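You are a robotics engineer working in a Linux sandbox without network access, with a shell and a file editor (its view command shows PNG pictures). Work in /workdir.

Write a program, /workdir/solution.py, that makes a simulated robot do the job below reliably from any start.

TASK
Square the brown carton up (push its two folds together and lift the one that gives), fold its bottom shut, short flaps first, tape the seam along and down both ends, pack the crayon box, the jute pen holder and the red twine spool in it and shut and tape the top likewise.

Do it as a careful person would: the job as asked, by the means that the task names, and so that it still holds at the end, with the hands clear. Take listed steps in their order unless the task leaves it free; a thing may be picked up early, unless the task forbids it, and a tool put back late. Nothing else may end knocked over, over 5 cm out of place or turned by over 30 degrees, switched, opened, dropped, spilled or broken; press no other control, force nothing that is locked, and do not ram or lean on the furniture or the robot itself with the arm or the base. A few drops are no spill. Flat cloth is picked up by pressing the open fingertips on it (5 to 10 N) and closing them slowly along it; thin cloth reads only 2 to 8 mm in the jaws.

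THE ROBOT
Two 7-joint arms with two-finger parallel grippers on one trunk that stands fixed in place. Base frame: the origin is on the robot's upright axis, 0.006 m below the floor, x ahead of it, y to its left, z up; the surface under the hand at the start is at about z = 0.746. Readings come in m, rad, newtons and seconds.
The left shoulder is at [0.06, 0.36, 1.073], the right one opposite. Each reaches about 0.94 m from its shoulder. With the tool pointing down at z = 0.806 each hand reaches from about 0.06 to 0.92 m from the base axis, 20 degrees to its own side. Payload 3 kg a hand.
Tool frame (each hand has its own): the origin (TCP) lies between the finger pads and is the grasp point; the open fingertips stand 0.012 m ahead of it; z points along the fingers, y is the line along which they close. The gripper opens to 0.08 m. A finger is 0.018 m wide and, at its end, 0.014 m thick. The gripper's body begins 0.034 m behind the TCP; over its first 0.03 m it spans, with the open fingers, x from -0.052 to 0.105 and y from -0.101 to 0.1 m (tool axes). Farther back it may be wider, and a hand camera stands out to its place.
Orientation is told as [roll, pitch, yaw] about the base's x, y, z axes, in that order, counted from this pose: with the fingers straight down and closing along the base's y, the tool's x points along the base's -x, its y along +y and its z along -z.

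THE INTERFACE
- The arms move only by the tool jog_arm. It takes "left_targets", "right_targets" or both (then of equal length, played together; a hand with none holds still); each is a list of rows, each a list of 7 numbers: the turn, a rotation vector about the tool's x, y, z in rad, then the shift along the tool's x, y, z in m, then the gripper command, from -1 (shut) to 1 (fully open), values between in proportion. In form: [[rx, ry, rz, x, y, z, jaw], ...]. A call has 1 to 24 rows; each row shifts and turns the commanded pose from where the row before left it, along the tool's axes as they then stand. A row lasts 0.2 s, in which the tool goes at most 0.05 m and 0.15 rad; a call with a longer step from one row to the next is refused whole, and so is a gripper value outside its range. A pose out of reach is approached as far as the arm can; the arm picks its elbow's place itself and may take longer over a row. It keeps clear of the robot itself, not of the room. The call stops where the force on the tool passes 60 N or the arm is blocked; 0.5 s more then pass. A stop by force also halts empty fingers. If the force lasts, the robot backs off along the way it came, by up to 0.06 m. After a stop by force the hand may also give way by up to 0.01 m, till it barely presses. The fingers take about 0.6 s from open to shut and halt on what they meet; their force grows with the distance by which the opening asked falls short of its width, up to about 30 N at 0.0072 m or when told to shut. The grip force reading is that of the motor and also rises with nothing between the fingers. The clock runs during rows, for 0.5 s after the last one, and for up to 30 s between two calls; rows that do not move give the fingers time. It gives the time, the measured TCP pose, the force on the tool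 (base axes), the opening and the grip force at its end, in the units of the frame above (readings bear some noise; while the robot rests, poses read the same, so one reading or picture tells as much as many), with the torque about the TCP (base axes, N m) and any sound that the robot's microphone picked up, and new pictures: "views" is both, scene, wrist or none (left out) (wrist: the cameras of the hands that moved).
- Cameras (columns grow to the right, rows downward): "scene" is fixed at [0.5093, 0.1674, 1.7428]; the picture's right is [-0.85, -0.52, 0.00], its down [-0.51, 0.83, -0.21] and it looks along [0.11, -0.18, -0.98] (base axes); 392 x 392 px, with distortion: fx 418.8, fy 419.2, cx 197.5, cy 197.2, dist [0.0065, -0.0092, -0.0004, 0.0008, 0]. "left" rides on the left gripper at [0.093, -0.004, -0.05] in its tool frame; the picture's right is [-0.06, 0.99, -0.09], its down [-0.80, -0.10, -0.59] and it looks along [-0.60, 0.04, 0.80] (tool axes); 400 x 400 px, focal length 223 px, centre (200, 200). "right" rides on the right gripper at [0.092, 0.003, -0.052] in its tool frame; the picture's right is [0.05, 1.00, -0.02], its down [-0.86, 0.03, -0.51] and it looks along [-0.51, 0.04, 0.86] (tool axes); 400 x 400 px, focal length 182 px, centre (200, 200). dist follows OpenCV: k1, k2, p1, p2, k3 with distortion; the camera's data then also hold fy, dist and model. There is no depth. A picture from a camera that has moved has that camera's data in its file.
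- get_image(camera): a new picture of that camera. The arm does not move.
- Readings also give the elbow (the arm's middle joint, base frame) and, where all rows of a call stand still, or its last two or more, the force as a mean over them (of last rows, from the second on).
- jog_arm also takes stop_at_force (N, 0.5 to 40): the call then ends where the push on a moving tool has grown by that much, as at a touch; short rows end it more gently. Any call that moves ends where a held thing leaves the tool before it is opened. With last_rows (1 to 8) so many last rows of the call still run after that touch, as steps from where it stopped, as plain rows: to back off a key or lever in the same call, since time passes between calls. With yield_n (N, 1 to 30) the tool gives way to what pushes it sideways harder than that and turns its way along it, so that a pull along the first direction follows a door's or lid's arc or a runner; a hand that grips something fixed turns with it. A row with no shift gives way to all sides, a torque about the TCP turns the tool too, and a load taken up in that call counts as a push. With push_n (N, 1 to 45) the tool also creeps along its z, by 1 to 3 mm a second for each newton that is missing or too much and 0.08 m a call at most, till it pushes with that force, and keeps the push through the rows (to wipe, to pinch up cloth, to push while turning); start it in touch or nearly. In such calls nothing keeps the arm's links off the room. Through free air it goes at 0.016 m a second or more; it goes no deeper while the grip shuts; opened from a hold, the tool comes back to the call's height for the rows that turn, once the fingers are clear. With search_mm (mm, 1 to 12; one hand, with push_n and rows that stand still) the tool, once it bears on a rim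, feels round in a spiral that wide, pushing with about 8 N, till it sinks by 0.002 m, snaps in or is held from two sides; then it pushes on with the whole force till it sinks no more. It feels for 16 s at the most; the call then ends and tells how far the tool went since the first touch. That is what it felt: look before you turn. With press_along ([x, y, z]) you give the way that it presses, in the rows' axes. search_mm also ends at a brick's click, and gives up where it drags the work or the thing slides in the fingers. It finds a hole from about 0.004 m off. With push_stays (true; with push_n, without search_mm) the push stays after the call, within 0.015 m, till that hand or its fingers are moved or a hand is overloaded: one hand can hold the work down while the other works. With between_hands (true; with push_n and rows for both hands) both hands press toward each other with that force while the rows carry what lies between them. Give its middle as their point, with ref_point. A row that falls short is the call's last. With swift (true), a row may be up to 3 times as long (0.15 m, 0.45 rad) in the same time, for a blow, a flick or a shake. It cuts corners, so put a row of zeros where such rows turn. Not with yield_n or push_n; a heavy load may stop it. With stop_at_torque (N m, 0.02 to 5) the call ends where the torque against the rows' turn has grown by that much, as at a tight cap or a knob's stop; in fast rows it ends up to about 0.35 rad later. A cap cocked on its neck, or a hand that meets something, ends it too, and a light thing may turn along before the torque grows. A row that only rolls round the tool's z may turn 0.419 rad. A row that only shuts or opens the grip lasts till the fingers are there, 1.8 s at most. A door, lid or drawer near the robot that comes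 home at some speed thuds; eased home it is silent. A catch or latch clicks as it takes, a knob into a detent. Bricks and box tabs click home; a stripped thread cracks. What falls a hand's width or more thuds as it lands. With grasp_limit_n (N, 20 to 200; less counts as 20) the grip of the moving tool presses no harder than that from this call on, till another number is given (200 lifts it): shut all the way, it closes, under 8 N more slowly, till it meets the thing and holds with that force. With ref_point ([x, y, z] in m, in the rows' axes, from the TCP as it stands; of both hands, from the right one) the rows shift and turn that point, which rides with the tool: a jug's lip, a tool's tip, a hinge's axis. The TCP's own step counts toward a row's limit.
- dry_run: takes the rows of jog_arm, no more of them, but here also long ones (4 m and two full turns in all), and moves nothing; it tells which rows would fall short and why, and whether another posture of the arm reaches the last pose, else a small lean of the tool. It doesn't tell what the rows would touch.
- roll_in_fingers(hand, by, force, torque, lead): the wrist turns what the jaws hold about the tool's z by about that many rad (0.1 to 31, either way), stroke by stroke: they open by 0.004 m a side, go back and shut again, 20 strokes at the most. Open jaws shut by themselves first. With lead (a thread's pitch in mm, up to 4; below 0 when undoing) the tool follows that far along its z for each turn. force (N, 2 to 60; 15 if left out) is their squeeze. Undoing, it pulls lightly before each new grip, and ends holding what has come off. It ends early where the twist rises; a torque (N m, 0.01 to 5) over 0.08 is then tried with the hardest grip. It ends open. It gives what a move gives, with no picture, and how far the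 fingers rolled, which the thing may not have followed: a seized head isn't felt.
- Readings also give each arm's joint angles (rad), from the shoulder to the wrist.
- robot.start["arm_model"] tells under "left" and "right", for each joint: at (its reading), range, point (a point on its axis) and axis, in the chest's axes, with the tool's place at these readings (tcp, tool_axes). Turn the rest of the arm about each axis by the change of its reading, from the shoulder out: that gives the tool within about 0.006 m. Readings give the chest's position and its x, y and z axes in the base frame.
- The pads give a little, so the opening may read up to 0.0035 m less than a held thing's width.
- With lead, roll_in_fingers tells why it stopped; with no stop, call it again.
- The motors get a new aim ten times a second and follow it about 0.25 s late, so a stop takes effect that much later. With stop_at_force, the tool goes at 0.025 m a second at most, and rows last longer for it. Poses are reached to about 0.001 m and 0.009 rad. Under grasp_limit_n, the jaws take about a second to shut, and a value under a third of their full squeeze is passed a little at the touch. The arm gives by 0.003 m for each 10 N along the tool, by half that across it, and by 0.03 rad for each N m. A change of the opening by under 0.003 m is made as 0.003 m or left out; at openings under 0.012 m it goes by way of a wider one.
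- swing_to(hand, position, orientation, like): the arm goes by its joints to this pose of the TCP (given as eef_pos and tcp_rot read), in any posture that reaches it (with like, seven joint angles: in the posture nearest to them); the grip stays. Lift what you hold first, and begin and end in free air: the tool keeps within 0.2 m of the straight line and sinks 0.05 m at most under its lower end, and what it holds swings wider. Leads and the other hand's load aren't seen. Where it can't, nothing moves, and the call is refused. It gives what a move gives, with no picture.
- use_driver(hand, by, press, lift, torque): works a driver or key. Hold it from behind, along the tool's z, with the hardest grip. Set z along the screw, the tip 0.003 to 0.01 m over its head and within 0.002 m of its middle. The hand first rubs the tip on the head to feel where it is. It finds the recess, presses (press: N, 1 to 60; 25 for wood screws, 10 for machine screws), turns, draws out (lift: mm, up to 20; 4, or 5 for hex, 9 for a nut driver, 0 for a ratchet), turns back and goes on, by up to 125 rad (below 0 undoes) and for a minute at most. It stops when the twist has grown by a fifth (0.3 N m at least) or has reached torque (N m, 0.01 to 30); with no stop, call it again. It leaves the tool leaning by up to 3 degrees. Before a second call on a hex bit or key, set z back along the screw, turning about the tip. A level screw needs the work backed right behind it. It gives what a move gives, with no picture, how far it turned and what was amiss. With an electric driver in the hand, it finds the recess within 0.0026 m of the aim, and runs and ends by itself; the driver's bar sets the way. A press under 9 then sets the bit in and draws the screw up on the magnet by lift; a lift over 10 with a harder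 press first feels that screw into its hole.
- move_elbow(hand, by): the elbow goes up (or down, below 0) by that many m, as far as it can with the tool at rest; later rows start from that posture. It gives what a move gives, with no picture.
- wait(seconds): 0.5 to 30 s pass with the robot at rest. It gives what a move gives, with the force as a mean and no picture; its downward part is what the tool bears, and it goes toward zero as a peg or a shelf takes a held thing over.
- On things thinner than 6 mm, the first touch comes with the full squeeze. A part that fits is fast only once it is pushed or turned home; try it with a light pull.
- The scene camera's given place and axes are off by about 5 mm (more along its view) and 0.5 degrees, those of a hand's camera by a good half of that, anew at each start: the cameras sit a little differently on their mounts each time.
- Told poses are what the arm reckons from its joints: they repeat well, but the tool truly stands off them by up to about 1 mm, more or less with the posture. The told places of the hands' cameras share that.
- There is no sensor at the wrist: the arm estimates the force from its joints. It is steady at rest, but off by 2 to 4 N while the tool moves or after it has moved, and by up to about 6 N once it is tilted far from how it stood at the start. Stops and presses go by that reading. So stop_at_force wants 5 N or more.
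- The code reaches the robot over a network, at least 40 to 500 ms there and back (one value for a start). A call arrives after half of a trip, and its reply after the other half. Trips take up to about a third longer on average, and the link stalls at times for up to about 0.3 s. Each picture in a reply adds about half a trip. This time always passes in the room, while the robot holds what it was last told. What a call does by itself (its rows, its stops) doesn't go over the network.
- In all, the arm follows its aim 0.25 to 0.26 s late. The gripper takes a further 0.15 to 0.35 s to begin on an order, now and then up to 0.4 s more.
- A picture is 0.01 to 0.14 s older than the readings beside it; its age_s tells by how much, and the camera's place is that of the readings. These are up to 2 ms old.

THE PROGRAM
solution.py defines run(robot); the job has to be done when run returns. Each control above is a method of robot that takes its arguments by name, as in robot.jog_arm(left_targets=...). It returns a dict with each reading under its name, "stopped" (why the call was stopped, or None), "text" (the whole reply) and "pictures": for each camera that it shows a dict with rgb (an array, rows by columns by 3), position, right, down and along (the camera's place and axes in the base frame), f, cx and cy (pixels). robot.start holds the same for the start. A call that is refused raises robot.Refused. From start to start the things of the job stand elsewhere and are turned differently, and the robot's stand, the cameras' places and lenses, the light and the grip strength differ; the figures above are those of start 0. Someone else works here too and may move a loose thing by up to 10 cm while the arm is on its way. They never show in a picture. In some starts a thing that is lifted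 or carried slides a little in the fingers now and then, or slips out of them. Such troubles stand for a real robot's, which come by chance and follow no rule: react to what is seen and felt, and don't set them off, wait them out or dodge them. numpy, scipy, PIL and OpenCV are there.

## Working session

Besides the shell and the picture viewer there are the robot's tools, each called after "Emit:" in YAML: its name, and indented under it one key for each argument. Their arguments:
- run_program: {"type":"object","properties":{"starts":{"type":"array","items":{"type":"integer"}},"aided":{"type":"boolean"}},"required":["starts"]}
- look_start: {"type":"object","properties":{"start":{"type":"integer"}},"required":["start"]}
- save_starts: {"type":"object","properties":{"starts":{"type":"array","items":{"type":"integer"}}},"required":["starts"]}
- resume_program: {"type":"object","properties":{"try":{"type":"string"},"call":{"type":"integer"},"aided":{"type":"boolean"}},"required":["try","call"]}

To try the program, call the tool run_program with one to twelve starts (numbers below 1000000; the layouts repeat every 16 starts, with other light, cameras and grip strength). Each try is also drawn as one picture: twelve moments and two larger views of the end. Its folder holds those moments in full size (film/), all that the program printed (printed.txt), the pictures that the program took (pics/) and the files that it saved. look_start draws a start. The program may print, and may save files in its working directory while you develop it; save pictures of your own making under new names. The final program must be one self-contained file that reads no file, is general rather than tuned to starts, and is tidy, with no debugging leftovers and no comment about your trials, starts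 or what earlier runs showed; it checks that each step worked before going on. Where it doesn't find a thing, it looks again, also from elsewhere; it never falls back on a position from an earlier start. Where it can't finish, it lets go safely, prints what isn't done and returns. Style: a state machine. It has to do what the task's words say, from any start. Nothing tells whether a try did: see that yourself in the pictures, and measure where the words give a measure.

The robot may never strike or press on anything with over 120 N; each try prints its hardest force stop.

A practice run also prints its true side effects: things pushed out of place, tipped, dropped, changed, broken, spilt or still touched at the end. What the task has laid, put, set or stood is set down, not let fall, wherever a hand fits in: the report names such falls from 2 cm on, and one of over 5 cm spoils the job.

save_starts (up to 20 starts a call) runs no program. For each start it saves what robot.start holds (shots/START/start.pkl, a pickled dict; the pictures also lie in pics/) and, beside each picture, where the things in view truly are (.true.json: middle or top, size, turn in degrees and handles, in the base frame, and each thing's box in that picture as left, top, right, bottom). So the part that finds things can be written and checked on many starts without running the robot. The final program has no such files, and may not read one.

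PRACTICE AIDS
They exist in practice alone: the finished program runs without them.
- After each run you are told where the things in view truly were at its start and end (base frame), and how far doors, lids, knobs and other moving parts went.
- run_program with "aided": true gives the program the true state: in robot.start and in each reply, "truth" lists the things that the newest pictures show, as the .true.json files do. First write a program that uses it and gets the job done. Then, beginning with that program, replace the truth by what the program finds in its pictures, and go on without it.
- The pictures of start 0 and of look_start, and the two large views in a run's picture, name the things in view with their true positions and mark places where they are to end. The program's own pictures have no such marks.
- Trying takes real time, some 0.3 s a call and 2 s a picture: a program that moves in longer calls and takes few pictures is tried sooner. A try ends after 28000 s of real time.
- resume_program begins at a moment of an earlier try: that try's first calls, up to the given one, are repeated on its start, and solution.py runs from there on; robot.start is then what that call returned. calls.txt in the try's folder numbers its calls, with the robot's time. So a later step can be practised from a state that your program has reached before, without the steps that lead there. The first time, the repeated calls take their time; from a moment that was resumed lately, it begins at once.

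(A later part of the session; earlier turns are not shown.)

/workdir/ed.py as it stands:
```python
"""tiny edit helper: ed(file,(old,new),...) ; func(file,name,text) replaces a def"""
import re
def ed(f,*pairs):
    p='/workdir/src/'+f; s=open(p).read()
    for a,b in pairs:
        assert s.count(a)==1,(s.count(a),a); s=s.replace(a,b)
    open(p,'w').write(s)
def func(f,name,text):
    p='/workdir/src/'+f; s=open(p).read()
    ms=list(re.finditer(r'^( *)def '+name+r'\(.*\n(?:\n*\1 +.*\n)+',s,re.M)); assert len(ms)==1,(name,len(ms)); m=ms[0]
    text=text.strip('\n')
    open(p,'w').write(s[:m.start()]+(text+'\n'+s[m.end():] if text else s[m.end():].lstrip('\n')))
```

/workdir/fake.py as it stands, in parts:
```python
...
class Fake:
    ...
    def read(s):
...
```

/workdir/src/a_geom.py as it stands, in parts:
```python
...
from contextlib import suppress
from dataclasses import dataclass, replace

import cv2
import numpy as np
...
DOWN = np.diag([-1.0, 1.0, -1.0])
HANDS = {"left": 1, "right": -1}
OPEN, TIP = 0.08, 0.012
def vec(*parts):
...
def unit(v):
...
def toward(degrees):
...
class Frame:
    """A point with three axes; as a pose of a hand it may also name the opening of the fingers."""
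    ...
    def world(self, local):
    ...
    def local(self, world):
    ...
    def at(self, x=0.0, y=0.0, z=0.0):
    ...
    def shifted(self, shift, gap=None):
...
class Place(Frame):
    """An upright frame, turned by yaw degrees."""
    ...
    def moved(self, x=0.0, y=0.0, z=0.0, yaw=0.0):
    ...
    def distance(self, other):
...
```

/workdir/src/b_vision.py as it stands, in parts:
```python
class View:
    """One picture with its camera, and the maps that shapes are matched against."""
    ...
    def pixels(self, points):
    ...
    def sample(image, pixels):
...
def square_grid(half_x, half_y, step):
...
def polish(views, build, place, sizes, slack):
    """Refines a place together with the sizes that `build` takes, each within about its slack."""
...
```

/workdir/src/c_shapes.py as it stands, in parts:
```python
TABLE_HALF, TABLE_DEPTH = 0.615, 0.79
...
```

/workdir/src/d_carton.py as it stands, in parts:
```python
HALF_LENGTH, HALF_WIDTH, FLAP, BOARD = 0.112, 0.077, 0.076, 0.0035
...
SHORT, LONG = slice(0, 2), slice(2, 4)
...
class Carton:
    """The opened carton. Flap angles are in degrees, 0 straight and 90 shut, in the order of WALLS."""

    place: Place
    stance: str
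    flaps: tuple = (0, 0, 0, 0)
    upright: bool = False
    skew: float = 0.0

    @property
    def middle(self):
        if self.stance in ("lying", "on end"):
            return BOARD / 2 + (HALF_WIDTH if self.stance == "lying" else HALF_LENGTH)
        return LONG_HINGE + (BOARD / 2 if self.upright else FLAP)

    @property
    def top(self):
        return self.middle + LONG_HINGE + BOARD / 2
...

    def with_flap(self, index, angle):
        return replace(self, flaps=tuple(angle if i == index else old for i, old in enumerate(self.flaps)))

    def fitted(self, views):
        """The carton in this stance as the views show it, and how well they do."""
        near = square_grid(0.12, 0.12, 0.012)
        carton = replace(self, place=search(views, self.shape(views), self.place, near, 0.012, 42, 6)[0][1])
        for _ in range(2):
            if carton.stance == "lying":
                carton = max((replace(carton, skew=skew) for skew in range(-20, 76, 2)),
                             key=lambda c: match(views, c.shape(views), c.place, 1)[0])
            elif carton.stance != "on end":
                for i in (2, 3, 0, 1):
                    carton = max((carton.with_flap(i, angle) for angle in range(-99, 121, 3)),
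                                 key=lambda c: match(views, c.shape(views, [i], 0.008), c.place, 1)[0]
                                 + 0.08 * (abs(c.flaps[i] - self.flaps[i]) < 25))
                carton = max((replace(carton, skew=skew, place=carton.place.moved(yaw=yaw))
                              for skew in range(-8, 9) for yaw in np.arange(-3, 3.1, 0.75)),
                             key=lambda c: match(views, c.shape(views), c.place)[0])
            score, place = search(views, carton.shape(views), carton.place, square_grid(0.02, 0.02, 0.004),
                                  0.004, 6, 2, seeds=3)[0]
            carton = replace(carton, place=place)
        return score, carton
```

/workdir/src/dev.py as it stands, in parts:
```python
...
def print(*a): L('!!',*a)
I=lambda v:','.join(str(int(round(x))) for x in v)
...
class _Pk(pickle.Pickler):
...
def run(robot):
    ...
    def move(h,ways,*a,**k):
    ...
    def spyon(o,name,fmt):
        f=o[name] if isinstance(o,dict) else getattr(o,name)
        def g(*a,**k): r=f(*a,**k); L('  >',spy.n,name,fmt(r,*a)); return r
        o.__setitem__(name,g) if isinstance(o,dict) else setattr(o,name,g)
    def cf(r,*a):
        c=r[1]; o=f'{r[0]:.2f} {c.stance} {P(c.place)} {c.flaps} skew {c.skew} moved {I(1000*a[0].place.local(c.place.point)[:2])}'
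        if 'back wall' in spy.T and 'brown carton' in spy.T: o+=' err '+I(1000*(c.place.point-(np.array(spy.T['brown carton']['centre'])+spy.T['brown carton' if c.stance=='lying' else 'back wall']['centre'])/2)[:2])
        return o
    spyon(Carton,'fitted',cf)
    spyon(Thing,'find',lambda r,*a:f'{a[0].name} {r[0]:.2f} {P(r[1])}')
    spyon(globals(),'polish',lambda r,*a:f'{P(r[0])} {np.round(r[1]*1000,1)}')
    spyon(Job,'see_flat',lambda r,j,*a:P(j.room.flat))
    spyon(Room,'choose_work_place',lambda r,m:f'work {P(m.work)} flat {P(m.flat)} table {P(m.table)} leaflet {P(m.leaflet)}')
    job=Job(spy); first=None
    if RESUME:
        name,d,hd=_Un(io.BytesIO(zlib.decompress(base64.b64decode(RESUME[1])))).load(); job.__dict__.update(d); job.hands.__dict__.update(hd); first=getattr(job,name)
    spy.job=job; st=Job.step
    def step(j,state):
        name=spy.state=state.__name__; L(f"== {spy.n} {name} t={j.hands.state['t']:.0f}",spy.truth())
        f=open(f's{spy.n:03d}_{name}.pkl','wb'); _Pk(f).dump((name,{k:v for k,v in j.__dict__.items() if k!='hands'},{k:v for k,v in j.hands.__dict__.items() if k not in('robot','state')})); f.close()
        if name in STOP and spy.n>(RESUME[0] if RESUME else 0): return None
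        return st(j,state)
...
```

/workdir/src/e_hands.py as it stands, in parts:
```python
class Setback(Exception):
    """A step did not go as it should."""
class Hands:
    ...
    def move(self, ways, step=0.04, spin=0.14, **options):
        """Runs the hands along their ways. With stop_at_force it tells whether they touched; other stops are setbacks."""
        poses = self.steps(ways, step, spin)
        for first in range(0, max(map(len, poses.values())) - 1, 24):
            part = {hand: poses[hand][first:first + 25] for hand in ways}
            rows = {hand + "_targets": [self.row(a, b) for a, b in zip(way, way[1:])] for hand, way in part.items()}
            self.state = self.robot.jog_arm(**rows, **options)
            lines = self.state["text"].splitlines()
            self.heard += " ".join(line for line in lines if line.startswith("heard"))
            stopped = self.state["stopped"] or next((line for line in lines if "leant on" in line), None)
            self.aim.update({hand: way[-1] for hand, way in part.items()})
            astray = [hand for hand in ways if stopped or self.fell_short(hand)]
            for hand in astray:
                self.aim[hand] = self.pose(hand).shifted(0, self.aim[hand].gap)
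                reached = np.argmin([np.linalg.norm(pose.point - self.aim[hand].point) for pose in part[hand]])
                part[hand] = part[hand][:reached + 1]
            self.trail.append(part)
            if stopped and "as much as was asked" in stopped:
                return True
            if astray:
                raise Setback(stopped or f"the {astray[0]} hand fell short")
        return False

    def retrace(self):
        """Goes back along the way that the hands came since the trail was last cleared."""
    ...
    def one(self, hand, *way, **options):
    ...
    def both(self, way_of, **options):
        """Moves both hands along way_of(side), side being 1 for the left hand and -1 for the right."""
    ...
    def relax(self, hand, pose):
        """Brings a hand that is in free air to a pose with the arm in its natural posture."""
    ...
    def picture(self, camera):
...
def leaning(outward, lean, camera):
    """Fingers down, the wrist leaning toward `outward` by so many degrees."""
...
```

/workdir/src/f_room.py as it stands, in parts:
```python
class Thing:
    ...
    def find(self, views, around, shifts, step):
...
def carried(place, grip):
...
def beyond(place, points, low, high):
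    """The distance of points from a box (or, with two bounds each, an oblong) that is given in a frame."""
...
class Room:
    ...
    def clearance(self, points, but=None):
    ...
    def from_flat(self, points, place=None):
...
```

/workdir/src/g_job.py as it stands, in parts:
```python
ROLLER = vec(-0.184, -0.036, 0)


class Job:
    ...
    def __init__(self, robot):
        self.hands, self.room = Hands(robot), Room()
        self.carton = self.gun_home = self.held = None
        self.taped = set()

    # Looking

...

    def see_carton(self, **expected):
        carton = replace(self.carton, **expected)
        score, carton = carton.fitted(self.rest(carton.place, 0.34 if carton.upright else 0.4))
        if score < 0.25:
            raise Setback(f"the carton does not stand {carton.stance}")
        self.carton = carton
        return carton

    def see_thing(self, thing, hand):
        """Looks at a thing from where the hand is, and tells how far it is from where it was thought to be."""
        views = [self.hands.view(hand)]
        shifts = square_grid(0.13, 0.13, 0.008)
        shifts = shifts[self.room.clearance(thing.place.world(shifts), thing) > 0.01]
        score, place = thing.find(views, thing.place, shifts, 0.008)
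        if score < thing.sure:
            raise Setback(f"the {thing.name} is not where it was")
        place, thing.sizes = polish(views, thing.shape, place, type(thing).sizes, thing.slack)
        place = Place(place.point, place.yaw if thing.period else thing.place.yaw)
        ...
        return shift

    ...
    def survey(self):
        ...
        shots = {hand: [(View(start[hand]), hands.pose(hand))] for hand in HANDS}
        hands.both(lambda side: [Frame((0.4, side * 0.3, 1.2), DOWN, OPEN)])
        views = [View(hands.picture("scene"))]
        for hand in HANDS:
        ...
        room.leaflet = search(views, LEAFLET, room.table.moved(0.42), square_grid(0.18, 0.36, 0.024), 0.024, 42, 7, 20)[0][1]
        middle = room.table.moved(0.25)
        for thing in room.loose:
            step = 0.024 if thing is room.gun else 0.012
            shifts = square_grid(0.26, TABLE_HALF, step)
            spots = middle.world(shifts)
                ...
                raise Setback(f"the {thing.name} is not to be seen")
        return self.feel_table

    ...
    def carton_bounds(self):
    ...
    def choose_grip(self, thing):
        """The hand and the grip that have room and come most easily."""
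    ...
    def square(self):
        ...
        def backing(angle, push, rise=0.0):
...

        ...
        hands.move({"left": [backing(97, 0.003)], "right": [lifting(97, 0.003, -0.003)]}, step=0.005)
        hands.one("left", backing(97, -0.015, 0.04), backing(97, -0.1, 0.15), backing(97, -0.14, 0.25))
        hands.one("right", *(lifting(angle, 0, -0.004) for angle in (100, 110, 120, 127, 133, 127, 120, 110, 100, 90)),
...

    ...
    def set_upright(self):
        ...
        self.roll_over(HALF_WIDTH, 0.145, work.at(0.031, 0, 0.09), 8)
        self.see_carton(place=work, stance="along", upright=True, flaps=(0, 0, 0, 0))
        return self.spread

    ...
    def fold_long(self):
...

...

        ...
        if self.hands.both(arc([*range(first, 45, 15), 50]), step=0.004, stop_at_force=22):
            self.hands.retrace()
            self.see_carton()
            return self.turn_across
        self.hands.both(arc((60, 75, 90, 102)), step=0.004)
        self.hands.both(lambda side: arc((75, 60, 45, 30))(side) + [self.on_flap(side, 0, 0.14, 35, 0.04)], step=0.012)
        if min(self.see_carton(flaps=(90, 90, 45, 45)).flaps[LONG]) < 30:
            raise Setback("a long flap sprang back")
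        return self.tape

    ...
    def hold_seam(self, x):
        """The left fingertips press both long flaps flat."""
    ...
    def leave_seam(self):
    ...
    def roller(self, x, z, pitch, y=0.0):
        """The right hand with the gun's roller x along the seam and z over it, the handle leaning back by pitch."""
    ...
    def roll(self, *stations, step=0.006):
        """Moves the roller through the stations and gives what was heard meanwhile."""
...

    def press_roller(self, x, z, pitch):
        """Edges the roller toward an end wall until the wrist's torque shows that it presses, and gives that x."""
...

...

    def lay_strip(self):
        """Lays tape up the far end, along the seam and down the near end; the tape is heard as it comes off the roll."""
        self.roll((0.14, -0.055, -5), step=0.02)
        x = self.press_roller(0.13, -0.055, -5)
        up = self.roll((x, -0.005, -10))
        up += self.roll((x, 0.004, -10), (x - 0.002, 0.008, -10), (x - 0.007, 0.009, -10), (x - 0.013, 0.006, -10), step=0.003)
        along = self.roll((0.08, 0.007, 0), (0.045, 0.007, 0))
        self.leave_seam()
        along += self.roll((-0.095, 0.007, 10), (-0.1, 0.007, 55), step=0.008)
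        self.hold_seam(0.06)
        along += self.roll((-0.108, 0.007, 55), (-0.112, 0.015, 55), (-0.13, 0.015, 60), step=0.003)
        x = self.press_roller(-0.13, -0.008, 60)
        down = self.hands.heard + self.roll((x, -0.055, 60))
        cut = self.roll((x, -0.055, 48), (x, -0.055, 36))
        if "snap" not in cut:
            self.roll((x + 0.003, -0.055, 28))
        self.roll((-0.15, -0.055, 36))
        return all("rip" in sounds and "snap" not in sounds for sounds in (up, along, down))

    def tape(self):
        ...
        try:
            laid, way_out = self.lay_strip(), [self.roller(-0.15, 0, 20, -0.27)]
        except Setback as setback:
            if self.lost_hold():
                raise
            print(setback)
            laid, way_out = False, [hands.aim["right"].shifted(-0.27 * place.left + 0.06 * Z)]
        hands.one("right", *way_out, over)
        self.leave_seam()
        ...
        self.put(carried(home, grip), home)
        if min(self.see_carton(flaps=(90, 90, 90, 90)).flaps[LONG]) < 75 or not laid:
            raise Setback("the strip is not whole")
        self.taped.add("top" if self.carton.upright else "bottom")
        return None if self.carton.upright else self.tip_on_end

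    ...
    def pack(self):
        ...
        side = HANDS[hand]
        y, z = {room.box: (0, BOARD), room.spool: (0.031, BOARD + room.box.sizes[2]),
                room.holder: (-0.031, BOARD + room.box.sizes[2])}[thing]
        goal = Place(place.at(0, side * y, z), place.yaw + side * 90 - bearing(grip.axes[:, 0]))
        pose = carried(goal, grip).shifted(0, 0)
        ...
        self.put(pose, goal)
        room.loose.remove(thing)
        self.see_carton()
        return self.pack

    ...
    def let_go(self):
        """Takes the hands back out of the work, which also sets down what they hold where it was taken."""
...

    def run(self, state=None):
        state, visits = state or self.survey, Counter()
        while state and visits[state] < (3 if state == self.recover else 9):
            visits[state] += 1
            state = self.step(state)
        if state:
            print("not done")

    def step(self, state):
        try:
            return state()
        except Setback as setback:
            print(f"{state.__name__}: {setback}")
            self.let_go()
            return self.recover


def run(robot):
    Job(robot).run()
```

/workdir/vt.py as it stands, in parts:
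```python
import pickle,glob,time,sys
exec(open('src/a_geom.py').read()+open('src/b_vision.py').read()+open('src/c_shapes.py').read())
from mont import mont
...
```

```bash
cd /workdir
python3 - <<'E'
from ed import *
ed('e_hands.py',("""            for hand in astray:
                self.aim[hand] = self.pose(hand).shifted(0, self.aim[hand].gap)
                reached""","""            for hand in HANDS if self.state["stopped"] else astray:
                self.aim[hand] = self.pose(hand).shifted(0, self.aim[hand].gap)
            for hand in astray:
                reached"""))
ed('d_carton.py',("""    skew: float = 0.0
""","""    skew: float = 0.0
    shut: bool = False
"""),("for i in (2, 3, 0, 1):","for i in () if carton.shut else (2, 3, 0, 1):"),
("""    def with_flap(""","""    def tape_contrast(self, views):
        \"\"\"How much more orange the seam's line is than the board beside it, from down one end to down the other.\"\"\"
        line = [(vec(x, 0, self.top), Z) for x in np.linspace(-0.1, 0.1, 11)]
        line += [(vec(end * (HALF_LENGTH + 0.002), 0, self.top - down), end * X) for end in (-1, 1) for down in (0.018, 0.032)]
        across = np.outer((-0.007, 0.007, -0.055, 0.055), Y)
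        contrast = np.zeros((len(line), len(views)))
        for i, (point, normal) in enumerate(line):
            for j, view in enumerate(views):
                if unit(self.place.local(view.origin) - point) @ normal > 0.2:
                    red, _, blue = view.sample(view.rgb, view.pixels(self.place.world(point + across))).T
                    orange = (red - blue) / (red + blue + 10)
                    contrast[i, j] = orange[:2].min() - orange[2:].mean()
        return contrast.max(1)

    def with_flap("""))
ed('dev.py',("""    spyon(Thing,'find'""","""    spyon(Carton,'tape_contrast',lambda r,*a:I(r*100))
    spyon(Thing,'find'"""))
func('g_job.py','rest','''
    def rest(self, place, height, bearings=(130, -130)):
        """Both hands go to either side above a place, and give their views of it."""
        poses = {hand: Frame(place.point + 0.2 * outward + height * Z, leaning(outward, 5, outward), OPEN)
                 for hand, outward in zip(HANDS, (toward(place.yaw + angle) for angle in bearings))}
        self.hands.move({hand: [pose] for hand, pose in poses.items()})
        for hand, pose in poses.items():
            self.hands.relax(hand, pose)
        self.hands.trail.clear()
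        return [self.hands.view(hand) for hand in HANDS]

    def stand_back(self):
        """Raises the hands out of the scene camera's way, to another place each time."""
        x, y, z = next(self.lookouts)
        self.hands.both(lambda side: [Frame((x, side * y, z), DOWN, OPEN)])
        self.hands.trail.clear()
''')
func('g_job.py','see_carton','''
    def see_carton(self, views=None, **expected):
        carton = replace(self.carton, **expected)
        score, carton = carton.fitted(views or self.rest(carton.place, 0.34 if carton.upright else 0.4))
        if score < 0.25:
            raise Setback(f"the carton does not stand {carton.stance}")
        self.carton = carton
        return carton
''')
func('g_job.py','see_thing','''
    def see_thing(self, thing, hand, span=0.13):
        """Looks for a thing near where it was, from where the hand is, and tells whether it is there."""
        views = [self.hands.view(hand)]
        shifts = square_grid(span, span, 0.008)
        score, place = thing.find(views, thing.place, shifts[self.room.clearance(thing.place.world(shifts), thing) > 0], 0.008)
        if score > thing.sure:
            place, thing.sizes = polish(views, thing.shape, place, type(thing).sizes, thing.slack)
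            thing.place = Place(place.point, place.yaw if thing.period else thing.place.yaw)
        return score > thing.sure

    def seek(self, thing, views):
        """Looks for a thing all over the table."""
        room, step = self.room, 0.024 if thing is self.room.gun else 0.012
        middle, shifts = room.table.moved(0.25), square_grid(0.26, TABLE_HALF, step)
        spots = middle.world(shifts)
        off_carton = room.from_flat(spots) if self.carton is None else beyond(self.carton.place, spots, *self.carton_bounds())
        free = (room.clearance(spots, thing) > 0.015) & ((off_carton > 0) | (thing is room.gun))
        score, place = thing.find(views, middle, shifts[free], step)
        if score < thing.sure / 2:
            raise Setback(f"the {thing.name} is not to be seen")
        thing.place = place
''')
s=open('src/g_job.py').read(); a=s.index("        middle = room.table.moved(0.25)\n        for thing"); b=s.index("        return self.feel_table")
ed('g_job.py',(s[a:b],"""        for thing in room.loose:
            self.seek(thing, views)
"""),("        hands.both(lambda side: [Frame((0.4, side * 0.3, 1.2), DOWN, OPEN)])\n","        self.stand_back()\n"),
("""        self.taped = set()
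""","""        self.taped = set()
        self.lookouts = cycle([(0.4, 0.3, 1.2), (0.48, 0.4, 1.14), (0.36, 0.2, 1.14)])
"""),
("""hands.one("left", backing(97, -0.015, 0.04), backing""","""hands.one("left", backing(97, -0.012), backing(97, -0.02, 0.003), backing(97, -0.025, 0.04),
                  backing"""))
ed('a_geom.py',("from dataclasses import dataclass, replace\n","from dataclasses import dataclass, replace\nfrom itertools import cycle\n"))
func('g_job.py','take','''
    def approach(self, thing):
        """Brings a hand to just above a thing, looking at it twice on the way; gives the hand and its grip."""
        hands = self.hands
        for _ in range(5):
            hand, grip = self.choose_grip(thing)
            hands.one(hand, carried(thing.place, grip).shifted(0.22 * Z))
            hands.trail.clear()
            for height in (0.13, 0.05):
                was = thing.place
                hands.one(hand, carried(was, grip).shifted(height * Z), step=0.025)
                seen = self.see_thing(thing, hand)
                if not seen or was.distance(thing.place) > 0.02 or abs(was.yaw - thing.place.yaw) > 15:
                    break
            else:
                return hand, grip
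            hands.retrace()
            if not seen:
                self.stand_back()
                self.seek(thing, [View(hands.picture("scene")), *map(hands.view, HANDS)])
        raise Setback(f"the {thing.name} is not where it seems to be")

    def take(self, thing):
        hands = self.hands
        hand, grip = self.approach(thing)
        pose = carried(thing.place, grip)
        if hands.one(hand, pose.shifted(0.04 * Z), pose, step=0.005, stop_at_force=8):
            raise Setback(f"the fingers met something on the way down to the {thing.name}")
        if abs(hands.grip(hand, 0, grasp_limit_n=thing.squeeze) - thing.width) > 0.008:
            raise Setback(f"the fingers did not get the {thing.name}")
        self.held = hand, thing
        return hand, grip
''')
func('g_job.py','press_roller','''
    def press_roller(self, end, z, pitch):
        """Edges the roller toward an end wall until the wrist's torque shows that it presses, and gives its x."""
        def torque():
            return -end * self.carton.place.left @ self.hands.state["right_wrist_torque"]

        self.roll((end * 0.132, z, pitch))
        idle, touches = torque(), 0
        for x in end * np.arange(0.128, 0.107, -0.002):
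            self.roll((x, z, pitch))
            touches += torque() - idle > 0.25
            if torque() - idle > 0.6 or touches > 3:
                return x
        raise Setback("the roller does not meet the carton")
''')
func('g_job.py','lay_strip','''
    def lay_strip(self):
        """Lays tape up the far end, along the seam and down the near end, and cuts it by tipping the blade in."""
        self.roll((0.14, -LEG, -5), step=0.02)
        x = self.press_roller(1, -LEG, -15)
        self.roll((x, -0.005, -15))
        self.roll((x, 0.004, -12), (x - 0.002, 0.008, -10), (x - 0.007, 0.01, -10), (x - 0.014, 0.007, -10), step=0.003)
        self.roll((0.08, 0.007, 0), (0.045, 0.007, 0))
        self.leave_seam()
        self.roll((-0.095, 0.007, 10), (-0.1, 0.007, 55), step=0.008)
        self.hold_seam(0.06)
        self.roll((-0.108, 0.007, 55), (-0.112, 0.015, 55), (-0.13, 0.015, 60), step=0.003)
        x = self.press_roller(-1, -0.008, 60)
        self.roll((x, -LEG, 60))
        if "snap" not in self.roll((x, -LEG, 48), (x, -LEG, 36)):
            self.roll((x + 0.003, -LEG, 28))
        self.roll((-0.15, -LEG, 36))
''')
ed('g_job.py',("ROLLER = vec(-0.184, -0.036, 0)\n","ROLLER, LEG = vec(-0.184, -0.036, 0), 0.048\n"),
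("""            laid, way_out = self.lay_strip(), [self.roller(-0.15, 0, 20, -0.27)]
""","""            self.lay_strip()
            way_out = self.roller(-0.15, 0, 20, -0.27)
"""),("""            laid, way_out = False, [hands.aim["right"].shifted(-0.27 * place.left + 0.06 * Z)]
        hands.one("right", *way_out, over)""","""            away = 0.03 * unit(hands.aim["right"].world(ROLLER) - place.at(z=self.carton.top - 0.1))
            hands.one("right", hands.aim["right"].shifted(away), step=0.01)
            way_out = hands.aim["right"].shifted(0.06 * Z - 0.27 * place.left)
        hands.one("right", way_out, over)"""),
("""        if min(self.see_carton(flaps=(90, 90, 90, 90)).flaps[LONG]) < 75 or not laid:
            raise Setback("the strip is not whole")
""","""        return self.check_tape

    def check_tape(self):
        views = self.rest(self.carton.place, 0.25 if self.carton.upright else 0.3, (35, -160))
        if self.see_carton(views, flaps=(90, 90, 90, 90), shut=True).tape_contrast(views).min() < -1:
            raise Setback("the strip is not whole")
"""),("upright=True, flaps=(0, 0, 0, 0))","upright=True, flaps=(0, 0, 0, 0), shut=False)"),
("""        y, z = {room.box: (0, BOARD), room.spool: (0.031, BOARD + room.box.sizes[2]),
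                room.holder: (-0.031, BOARD + room.box.sizes[2])}[thing]
        goal = Place(place.at(0, side * y, z),""","""        y, z = 0.004 * side, BOARD
        if thing is not room.box:
            y = np.clip(place.local(room.box.place.point)[1], -0.008, 0.008) + side * (0.031 if thing is room.spool else -0.031)
            z += room.box.sizes[2]
        goal = Place(place.at(0, y, z),"""),
("""        room.loose.remove(thing)
        self.see_carton()
""","""        self.see_thing(thing, hand, 0.04)
        room.loose.remove(thing)
        self.see_carton()
"""),
("""        self.hands.retrace()
        self.held = None
""","""        self.hands.retrace()
        self.held = None
        for hand in HANDS:
            pose = self.hands.aim[hand]
            with suppress(Setback):
                self.hands.one(hand, pose.shifted(max(0.98 - pose.point[2], 0) * Z))
        self.hands.trail.clear()
"""))
func('g_job.py','step','''
    def step(self, state):
        try:
            return state()
        except Setback as setback:
            print(f"{state.__name__}: {setback}")
            self.let_go()
            self.setbacks[state.__name__] += 1
            return self.recover if self.setbacks[state.__name__] < 4 else None
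''')
s=open('src/g_job.py').read(); a=s.index("    def run(self"); b=s.index("    def step(")
ed('g_job.py',(s[a:b],"""    def run(self, state=None):
        state = state or self.survey
        for _ in range(70):
            state = state and self.step(state)
        if "top" not in self.taped:
            print("not done")

"""),("        self.taped = set()\n","        self.taped, self.setbacks = set(), Counter()\n"))
E
python3 build.py
```

```text
(no output)
```

Emit:
run_program:
  starts: [18,19,21,22,23,24]
  aided: true

```text
start 18: the program ran to its end; ended at 771 s after 370 calls; force stops 0; side effects: none; picture: runs/051_start18/film.png
truly, at the start (base frame, m): brown carton middle [0.585, -0.027, 0.739], turned -109.0 degrees; crayon box middle [0.727, 0.205, 0.749], turned -14.0 degrees; brown carton inside top [0.54, -0.012, 0.815], turned -109.0 degrees; jute pen holder middle [0.5, 0.183, 0.771], turned -106.0 degrees; red twine spool middle [0.597, 0.23, 0.759], turned -38.0 degrees; brown carton back wall middle [0.536, -0.169, 0.748], turned to 178.0 degrees (shut 90.0, open 0.0); brown carton back bottom flap middle [0.45, -0.14, 0.748], turned to 0.0 degrees (shut 90.0, open 0.0); brown carton back top flap middle [0.623, -0.199, 0.748], turned to 0.0 degrees (shut 90.0, open 0.0); brown carton front bottom flap middle [0.498, 0.002, 0.739], turned to 0.0 degrees (shut 90.0, open 0.0); brown carton left wall middle [0.596, 0.006, 0.745], turned to 2.0 degrees (shut 90.0, open 0.0); brown carton left bottom flap middle [0.513, 0.034, 0.745], turned to 0.0 degrees (shut 90.0, open 0.0); brown carton front top flap middle [0.671, -0.057, 0.739], turned to 0.0 degrees (shut 90.0, open 0.0); brown carton left top flap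 middle [0.679, -0.022, 0.745], turned to 0.0 degrees (shut 90.0, open 0.0); red tape gun middle [0.556, -0.422, 0.766], turned -11.0 degrees
truly, at the end (base frame, m): brown carton middle [0.579, -0.08, 0.792], turned 179.0 degrees; brown carton right top flap middle [0.504, 0.0, 0.84], turned to 91.6 degrees (shut 90.0, open 0.0); brown carton left top flap middle [0.651, -0.007, 0.841], turned to 90.3 degrees (shut 90.0, open 0.0); brown carton right wall middle [0.465, -0.001, 0.792], turned to 87.4 degrees (shut 90.0, open 0.0); brown carton back top flap middle [0.575, 0.035, 0.845], turned to 90.3 degrees (shut 90.0, open 0.0); brown carton left wall middle [0.689, -0.006, 0.792], turned to 87.4 degrees (shut 90.0, open 0.0); brown carton front top flap middle [0.579, -0.042, 0.845], turned to 90.3 degrees (shut 90.0, open 0.0); brown carton back wall middle [0.576, 0.073, 0.792], turned to 92.6 degrees (shut 90.0, open 0.0); carton leaflet middle [0.928, -0.128, 0.87], turned -97.0 degrees
truly, parts that move: brown carton back wall turns from 90 (shut) to 0 (open) degrees: 178 at the start, 85.4 to 178 on the way, 92.6 at the end; brown carton back bottom flap turns from 90 (shut) to 0 (open) degrees: 0 at the start, -1.4 to 90.4 on the way, 90 at the end; brown carton back top flap turns from 90 (shut) to 0 (open) degrees: 0 at the start, -95.7 to 90.4 on the way, 90.3 at the end; brown carton front bottom flap turns from 90 (shut) to 0 (open) degrees: 0 at the start, -1.4 to 90.4 on the way, 90 at the end; brown carton left wall turns from 90 (shut) to 0 (open) degrees: 2 at the start, 2 to 94.6 on the way, 87.4 at the end; brown carton left bottom flap turns from 90 (shut) to 0 (open) degrees: 0 at the start, 0 to 165.6 on the way, 89.7 at the end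; brown carton front top flap turns from 90 (shut) to 0 (open) degrees: 0 at the start, -96.9 to 90.4 on the way, 90.3 at the end; brown carton left top flap turns from 90 (shut) to 0 (open) degrees: 0 at the start, 0 to 169 on the way, 90.3 at the end

start 19: the program ran to its end; ended at 857 s after 344 calls; force stops 0; side effects: none; picture: runs/051_start19/film.png
truly, at the start (base frame, m): brown carton middle [0.631, 0.188, 0.739], turned -56.0 degrees; crayon box middle [0.754, 0.366, 0.748], turned -105.0 degrees; brown carton inside top [0.592, 0.161, 0.815], turned -56.0 degrees; jute pen holder middle [0.522, 0.391, 0.77], turned -63.0 degrees; red twine spool middle [0.594, 0.473, 0.758], turned 173.0 degrees; brown carton back bottom flap middle [0.64, 0.012, 0.748], turned to 0.0 degrees (shut 90.0, open 0.0); brown carton right bottom flap middle [0.663, -0.014, 0.741], turned to -0.0 degrees (shut 90.0, open 0.0); brown carton back wall middle [0.715, 0.064, 0.748], turned to 178.0 degrees (shut 90.0, open 0.0); brown carton right wall middle [0.735, 0.035, 0.741], turned to 2.0 degrees (shut 90.0, open 0.0); brown carton front bottom flap middle [0.555, 0.136, 0.739], turned to 0.0 degrees (shut 90.0, open 0.0); brown carton left bottom flap middle [0.539, 0.167, 0.745], turned to 0.0 degrees (shut 90.0, open 0.0); brown carton back top flap middle [0.791, 0.116, 0.748], turned to 0.0 degrees (shut 90.0, open 0.0); brown carton left wall middle [0.611, 0.217, 0.745], turned to 2.0 degrees (shut 90.0, open 0.0); red tape gun middle [0.72, -0.248, 0.766], turned -38.0 degrees; brown carton front top flap middle [0.706, 0.239, 0.739], turned to 0.0 degrees (shut 90.0, open 0.0); brown carton left top flap middle [0.683, 0.266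, 0.745], turned to 0.0 degrees (shut 90.0, open 0.0)
truly, at the end (base frame, m): brown carton middle [0.577, -0.065, 0.792], turned 175.0 degrees; brown carton right top flap middle [0.507, 0.019, 0.839], turned to 92.9 degrees (shut 90.0, open 0.0); brown carton left top flap middle [0.654, 0.004, 0.839], turned to 92.3 degrees (shut 90.0, open 0.0); brown carton right wall middle [0.469, 0.021, 0.792], turned to 87.4 degrees (shut 90.0, open 0.0); brown carton back top flap middle [0.58, 0.05, 0.845], turned to 90.4 degrees (shut 90.0, open 0.0); brown carton left wall middle [0.692, 0.002, 0.792], turned to 87.4 degrees (shut 90.0, open 0.0); brown carton front top flap middle [0.58, -0.027, 0.845], turned to 90.4 degrees (shut 90.0, open 0.0); brown carton back wall middle [0.584, 0.088, 0.792], turned to 92.6 degrees (shut 90.0, open 0.0); carton leaflet middle [0.999, -0.005, 0.869], turned -78.0 degrees; red tape gun middle [0.723, -0.25, 0.766], turned -38.0 degrees
truly, parts that move: brown carton back bottom flap turns from 90 (shut) to 0 (open) degrees: 0 at the start, -1.5 to 90.5 on the way, 90 at the end; brown carton right bottom flap turns from 90 (shut) to 0 (open) degrees: -0 at the start, -0 to 172 on the way, 89.9 at the end; brown carton back wall turns from 90 (shut) to 0 (open) degrees: 178 at the start, 85.2 to 178 on the way, 92.6 at the end; brown carton right wall turns from 90 (shut) to 0 (open) degrees: 2 at the start, 2 to 94.8 on the way, 87.4 at the end; brown carton front bottom flap turns from 90 (shut) to 0 (open) degrees: 0 at the start, -1.4 to 90.4 on the way, 90 at the end; brown carton left bottom flap turns from 90 (shut) to 0 (open) degrees: 0 at the start, 0 to 169.1 on the way, 89.7 at the end; brown carton back top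 flap turns from 90 (shut) to 0 (open) degrees: 0 at the start, -95.5 to 90.4 on the way, 90.4 at the end; brown carton left wall turns from 90 (shut) to 0 (open) degrees: 2 at the start, 2 to 94.8 on the way, 87.4 at the end

start 21: the program ran to its end; ended at 828 s after 369 calls; force stops 0; side effects: none; picture: runs/051_start21/film.png
truly, at the start (base frame, m): brown carton middle [0.632, -0.045, 0.744], turned -71.0 degrees; crayon box middle [0.731, 0.229, 0.754], turned -50.0 degrees; brown carton inside top [0.587, -0.06, 0.821], turned -71.0 degrees; jute pen holder middle [0.574, 0.218, 0.777], turned 55.0 degrees; red twine spool middle [0.576, 0.343, 0.763], turned 98.0 degrees; brown carton back bottom flap middle [0.594, -0.217, 0.753], turned to 0.0 degrees (shut 90.0, open 0.0); brown carton back wall middle [0.68, -0.187, 0.753], turned to 178.0 degrees (shut 90.0, open 0.0); brown carton front bottom flap middle [0.545, -0.075, 0.744], turned to 0.0 degrees (shut 90.0, open 0.0); brown carton left bottom flap middle [0.538, -0.04, 0.751], turned to 0.0 degrees (shut 90.0, open 0.0); brown carton left wall middle [0.621, -0.012, 0.751], turned to 2.0 degrees (shut 90.0, open 0.0); brown carton back top flap middle [0.767, -0.158, 0.753], turned to 0.0 degrees (shut 90.0, open 0.0); brown carton front top flap middle [0.718, -0.016, 0.744], turned to 0.0 degrees (shut 90.0, open 0.0); brown carton left top flap middle [0.703, 0.016, 0.751], turned to 0.0 degrees (shut 90.0, open 0.0); red tape gun middle [0.603, -0.435, 0.771], turned 40.0 degrees; carton leaflet middle [0.921, -0.099, 0.875], turned -82.0 degrees
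truly, at the end (base frame, m): brown carton middle [0.576, -0.083, 0.797], turned 180.0 degrees; brown carton right top flap middle [0.5, -0.004, 0.845], turned to 92.4 degrees (shut 90.0, open 0.0); brown carton left top flap middle [0.647, -0.008, 0.846], turned to 90.9 degrees (shut 90.0, open 0.0); brown carton right wall middle [0.462, -0.005, 0.797], turned to 87.4 degrees (shut 90.0, open 0.0); brown carton back top flap middle [0.57, 0.033, 0.85], turned to 90.4 degrees (shut 90.0, open 0.0); brown carton left wall middle [0.685, -0.006, 0.797], turned to 87.4 degrees (shut 90.0, open 0.0); brown carton front top flap middle [0.576, -0.045, 0.85], turned to 90.3 degrees (shut 90.0, open 0.0); brown carton back wall middle [0.57, 0.071, 0.797], turned to 92.6 degrees (shut 90.0, open 0.0); carton leaflet middle [0.921, -0.099, 0.875], turned -82.0 degrees
truly, parts that move: brown carton back bottom flap turns from 90 (shut) to 0 (open) degrees: 0 at the start, -1.4 to 90.4 on the way, 90 at the end; brown carton back wall turns from 90 (shut) to 0 (open) degrees: 178 at the start, 85.5 to 178 on the way, 92.6 at the end; brown carton front bottom flap turns from 90 (shut) to 0 (open) degrees: 0 at the start, -1.4 to 90.4 on the way, 90 at the end; brown carton left bottom flap turns from 90 (shut) to 0 (open) degrees: 0 at the start, 0 to 167.3 on the way, 89.7 at the end; brown carton left wall turns from 90 (shut) to 0 (open) degrees: 2 at the start, 2 to 94.5 on the way, 87.4 at the end; brown carton back top flap turns from 90 (shut) to 0 (open) degrees: 0 at the start, -95.6 to 90.4 on the way, 90.4 at the end; brown carton front top flap turns from 90 (shut) to 0 (open) degrees: 0 at the start, -95.7 to 90.4 on the way, 90.3 at the end; brown carton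 left top flap turns from 90 (shut) to 0 (open) degrees: 0 at the start, 0 to 170.8 on the way, 90.9 at the end

start 22: the program ran to its end; ended at 314 s after 139 calls; force stops 4, the hardest at 64 N; side effects: none; picture: runs/051_start22/film.png
truly, at the start (base frame, m): brown carton middle [0.53, 0.077, 0.734], turned -85.0 degrees; crayon box middle [0.688, 0.298, 0.743], turned 52.0 degrees; brown carton inside top [0.483, 0.073, 0.811], turned -85.0 degrees; jute pen holder middle [0.452, 0.323, 0.766], turned 172.0 degrees; red twine spool middle [0.508, 0.383, 0.753], turned 142.0 degrees; brown carton back bottom flap middle [0.452, -0.08, 0.743], turned to 0.0 degrees (shut 90.0, open 0.0); brown carton back wall middle [0.543, -0.072, 0.743], turned to 178.0 degrees (shut 90.0, open 0.0); brown carton right wall middle [0.546, -0.108, 0.736], turned to 2.0 degrees (shut 90.0, open 0.0); brown carton front bottom flap middle [0.439, 0.069, 0.734], turned to 0.0 degrees (shut 90.0, open 0.0); brown carton back top flap middle [0.634, -0.065, 0.743], turned to 0.0 degrees (shut 90.0, open 0.0); brown carton left bottom flap middle [0.44, 0.105, 0.74], turned to 0.0 degrees (shut 90.0, open 0.0); brown carton left wall middle [0.527, 0.112, 0.74], turned to 2.0 degrees (shut 90.0, open 0.0); brown carton front top flap middle [0.621, 0.085, 0.734], turned to 0.0 degrees (shut 90.0, open 0.0); brown carton left top flap middle [0.614, 0.119, 0.74], turned to 0.0 degrees (shut 90.0, open 0.0); red tape gun middle [0.531, -0.306, 0.761], turned -36.0 degrees; carton leaflet middle [0.878, -0.079, 0.865], turned -98.0 degrees
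truly, at the end (base frame, m): brown carton middle [0.502, -0.004, 0.861], turned -91.0 degrees; crayon box middle [0.663, 0.391, 0.743], turned 60.0 degrees; brown carton inside top [0.579, -0.006, 0.908], turned -91.0 degrees; jute pen holder middle [0.452, 0.323, 0.766], turned 172.0 degrees; red twine spool middle [0.508, 0.383, 0.753], turned 142.0 degrees; brown carton front bottom flap middle [0.502, -0.004, 0.952], turned to -1.3 degrees (shut 90.0, open 0.0); brown carton left bottom flap middle [0.579, 0.072, 0.935], turned to 49.6 degrees (shut 90.0, open 0.0); brown carton right bottom flap middle [0.579, -0.093, 0.935], turned to 49.4 degrees (shut 90.0, open 0.0); brown carton left wall middle [0.582, 0.101, 0.861], turned to 86.2 degrees (shut 90.0, open 0.0); brown carton right wall middle [0.577, -0.122, 0.861], turned to 86.2 degrees (shut 90.0, open 0.0); brown carton back bottom flap middle [0.656, -0.017, 0.952], turned to -1.5 degrees (shut 90.0, open 0.0); brown carton back wall middle [0.656, -0.017, 0.861], turned to 93.8 degrees (shut 90.0, open 0.0); brown carton left top flap middle [0.581, 0.101, 0.774], turned to 0.0 degrees (shut 90.0, open 0.0); brown carton right top flap middle [0.576, -0.122, 0.774], turned to -0.0 degrees (shut 90.0, open 0.0); brown carton front top flap middle [0.504, -0.004, 0.77], turned to 2.0 degrees (shut 90.0, open 0.0); brown carton back top flap middle [0.656, -0.017, 0.77], turned to -0.2 degrees (shut 90.0, open 0.0)
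truly, parts that move: brown carton back bottom flap turns from 90 (shut) to 0 (open) degrees: 0 at the start, -8.5 to 0 on the way, -1.5 at the end; brown carton back wall turns from 90 (shut) to 0 (open) degrees: 178 at the start, 86.1 to 178 on the way, 93.8 at the end; brown carton right wall turns from 90 (shut) to 0 (open) degrees: 2 at the start, 2 to 90.1 on the way, 86.2 at the end; brown carton front bottom flap turns from 90 (shut) to 0 (open) degrees: 0 at the start, -8.3 to 0.2 on the way, -1.3 at the end; brown carton back top flap turns from 90 (shut) to 0 (open) degrees: 0 at the start, -2.5 to 2.6 on the way, -0.2 at the end; brown carton left bottom flap turns from 90 (shut) to 0 (open) degrees: 0 at the start, 0 to 83.9 on the way, 49.6 at the end; brown carton left wall turns from 90 (shut) to 0 (open) degrees: 2 at the start, 2 to 93.9 on the way, 86.2 at the end; brown carton front top flap turns from 90 (shut) to 0 (open) degrees: 0 at the start, -1 to 5.2 on the way, 2 at the end

start 23: the program ran to its end; ended at 772 s after 366 calls; force stops 0; side effects: none; picture: runs/051_start23/film.png
truly, at the start (base frame, m): brown carton middle [0.478, 0.107, 0.737], turned -104.0 degrees; crayon box middle [0.672, 0.285, 0.748], turned -103.0 degrees; brown carton inside top [0.433, 0.118, 0.814], turned -104.0 degrees; jute pen holder middle [0.483, 0.319, 0.768], turned 31.0 degrees; red twine spool middle [0.534, 0.419, 0.757], turned 8.0 degrees; brown carton back top flap middle [0.532, -0.06, 0.746], turned to 0.0 degrees (shut 90.0, open 0.0); brown carton front top flap middle [0.567, 0.086, 0.737], turned to 0.0 degrees (shut 90.0, open 0.0); brown carton back wall middle [0.443, -0.039, 0.746], turned to 178.0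 degrees (shut 90.0, open 0.0); brown carton left top flap middle [0.572, 0.121, 0.744], turned to 0.0 degrees (shut 90.0, open 0.0); brown carton right wall middle [0.435, -0.073, 0.74], turned to 2.0 degrees (shut 90.0, open 0.0); brown carton left wall middle [0.487, 0.141, 0.744], turned to 2.0 degrees (shut 90.0, open 0.0); brown carton back bottom flap middle [0.354, -0.017, 0.746], turned to 0.0 degrees (shut 90.0, open 0.0); brown carton front bottom flap middle [0.39, 0.129, 0.737], turned to 0.0 degrees (shut 90.0, open 0.0); brown carton left bottom flap middle [0.402, 0.162, 0.744], turned to 0.0 degrees (shut 90.0, open 0.0); red tape gun middle [0.508, -0.265, 0.764], turned 20.0 degrees; carton leaflet middle [0.89, -0.122, 0.868], turned -77.0 degrees
truly, at the end (base frame, m): brown carton middle [0.55, -0.071, 0.79], turned 175.0 degrees; brown carton right top flap middle [0.48, 0.013, 0.839], turned to 91.5 degrees (shut 90.0, open 0.0); brown carton left top flap middle [0.626, -0.002, 0.839], turned to 90.6 degrees (shut 90.0, open 0.0); brown carton right wall middle [0.441, 0.015, 0.79], turned to 87.4 degrees (shut 90.0, open 0.0); brown carton back top flap middle [0.553, 0.044, 0.843], turned to 90.3 degrees (shut 90.0, open 0.0); brown carton left wall middle [0.664, -0.004, 0.79], turned to 87.4 degrees (shut 90.0, open 0.0); brown carton front top flap middle [0.553, -0.033, 0.843], turned to 90.3 degrees (shut 90.0, open 0.0); brown carton back wall middle [0.556, 0.082, 0.79], turned to 92.6 degrees (shut 90.0, open 0.0); carton leaflet middle [0.89, -0.122, 0.868], turned -77.0 degrees; red tape gun middle [0.511, -0.262, 0.764], turned 21.0 degrees
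truly, parts that move: brown carton back top flap turns from 90 (shut) to 0 (open) degrees: 0 at the start, -96.6 to 90.4 on the way, 90.3 at the end; brown carton front top flap turns from 90 (shut) to 0 (open) degrees: 0 at the start, -96 to 90.4 on the way, 90.3 at the end; brown carton back wall turns from 90 (shut) to 0 (open) degrees: 178 at the start, 82.8 to 178 on the way, 92.6 at the end; brown carton left top flap turns from 90 (shut) to 0 (open) degrees: 0 at the start, 0 to 170 on the way, 90.6 at the end; brown carton right wall turns from 90 (shut) to 0 (open) degrees: 2 at the start, 2 to 97.2 on the way, 87.4 at the end; brown carton left wall turns from 90 (shut) to 0 (open) degrees: 2 at the start, 2 to 97.2 on the way, 87.4 at the end; brown carton back bottom flap turns from 90 (shut) to 0 (open) degrees: 0 at the start, -1.5 to 90.4 on the way, 90 at the end; brown carton front bottom flap turns from 90 (shut) to 0 (open) degrees: 0 at the start, -1.5 to 90.3 on the way, 90.2 at the end

start 24: the program ran to its end; ended at 144 s after 64 calls; force stops 3, the hardest at 82 N; side effects: none; picture: runs/051_start24/film.png
truly, at the start (base frame, m): brown carton middle [0.493, -0.445, 0.733], turned -132.0 degrees; crayon box middle [0.751, -0.341, 0.742], turned -10.0 degrees; brown carton inside top [0.458, -0.413, 0.81], turned -132.0 degrees; jute pen holder middle [0.569, -0.279, 0.765], turned 153.0 degrees; red twine spool middle [0.693, -0.146, 0.753], turned 11.0 degrees; brown carton back bottom flap middle [0.324, -0.494, 0.742], turned to 0.0 degrees (shut 90.0, open 0.0); brown carton back wall middle [0.392, -0.556, 0.742], turned to 178.0 degrees (shut 90.0, open 0.0); brown carton right bottom flap middle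 [0.304, -0.523, 0.735], turned to -0.0 degrees (shut 90.0, open 0.0); brown carton right wall middle [0.368, -0.582, 0.735], turned to 2.0 degrees (shut 90.0, open 0.0); brown carton back top flap middle [0.46, -0.617, 0.742], turned to 0.0 degrees (shut 90.0, open 0.0); brown carton front bottom flap middle [0.425, -0.383, 0.733], turned to 0.0 degrees (shut 90.0, open 0.0); brown carton right top flap middle [0.433, -0.64, 0.735], turned to -0.0 degrees (shut 90.0, open 0.0); brown carton left bottom flap middle [0.451, -0.36, 0.739], turned to 0.0 degrees (shut 90.0, open 0.0); brown carton left wall middle [0.516, -0.419, 0.739], turned to 2.0 degrees (shut 90.0, open 0.0); brown carton front top flap middle [0.56, -0.506, 0.733], turned to 0.0 degrees (shut 90.0, open 0.0); brown carton left top flap middle [0.581, -0.477, 0.739], turned to 0.0 degrees (shut 90.0, open 0.0)
truly, at the end (base frame, m): crayon box middle [0.751, -0.341, 0.742], turned -10.0 degrees; brown carton inside top [0.458, -0.413, 0.81], turned -132.0 degrees; jute pen holder middle [0.569, -0.279, 0.765], turned 153.0 degrees; red twine spool middle [0.693, -0.146, 0.753], turned 11.0 degrees; brown carton left bottom flap middle [0.451, -0.36, 0.739], turned to 0.0 degrees (shut 90.0, open 0.0); brown carton back bottom flap middle [0.324, -0.494, 0.742], turned to 0.0 degrees (shut 90.0, open 0.0); brown carton right bottom flap middle [0.304, -0.523, 0.735], turned to -0.0 degrees (shut 90.0, open 0.0); brown carton front bottom flap middle [0.425, -0.383, 0.733], turned to 0.0 degrees (shut 90.0, open 0.0); brown carton left wall middle [0.516, -0.419, 0.739], turned to 2.0 degrees (shut 90.0, open 0.0); brown carton back wall middle [0.392, -0.556, 0.742], turned to 178.0 degrees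 (shut 90.0, open 0.0); brown carton right wall middle [0.368, -0.582, 0.735], turned to 2.0 degrees (shut 90.0, open 0.0); brown carton left top flap middle [0.581, -0.477, 0.739], turned to 0.0 degrees (shut 90.0, open 0.0); brown carton front top flap middle [0.56, -0.506, 0.733], turned to 0.0 degrees (shut 90.0, open 0.0); brown carton right top flap middle [0.433, -0.64, 0.735], turned to -0.0 degrees (shut 90.0, open 0.0); brown carton back top flap middle [0.46, -0.617, 0.742], turned to 0.0 degrees (shut 90.0, open 0.0)
truly, parts that move: brown carton back bottom flap turns from 90 (shut) to 0 (open) degrees: 0 at the start, 0 to 0 on the way, 0 at the end; brown carton back wall turns from 90 (shut) to 0 (open) degrees: 178 at the start, 178 to 178 on the way, 178 at the end; brown carton right bottom flap turns from 90 (shut) to 0 (open) degrees: -0 at the start, -0 to -0 on the way, -0 at the end; brown carton right wall turns from 90 (shut) to 0 (open) degrees: 2 at the start, 2 to 2 on the way, 2 at the end; brown carton back top flap turns from 90 (shut) to 0 (open) degrees: 0 at the start, 0 to 0 on the way, 0 at the end; brown carton front bottom flap turns from 90 (shut) to 0 (open) degrees: 0 at the start, 0 to 0 on the way, 0 at the end; brown carton right top flap turns from 90 (shut) to 0 (open) degrees: -0 at the start, -0 to -0 on the way, -0 at the end; brown carton left bottom flap turns from 90 (shut) to 0 (open) degrees: 0 at the start, 0 to 0 on the way, 0 at the end
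```

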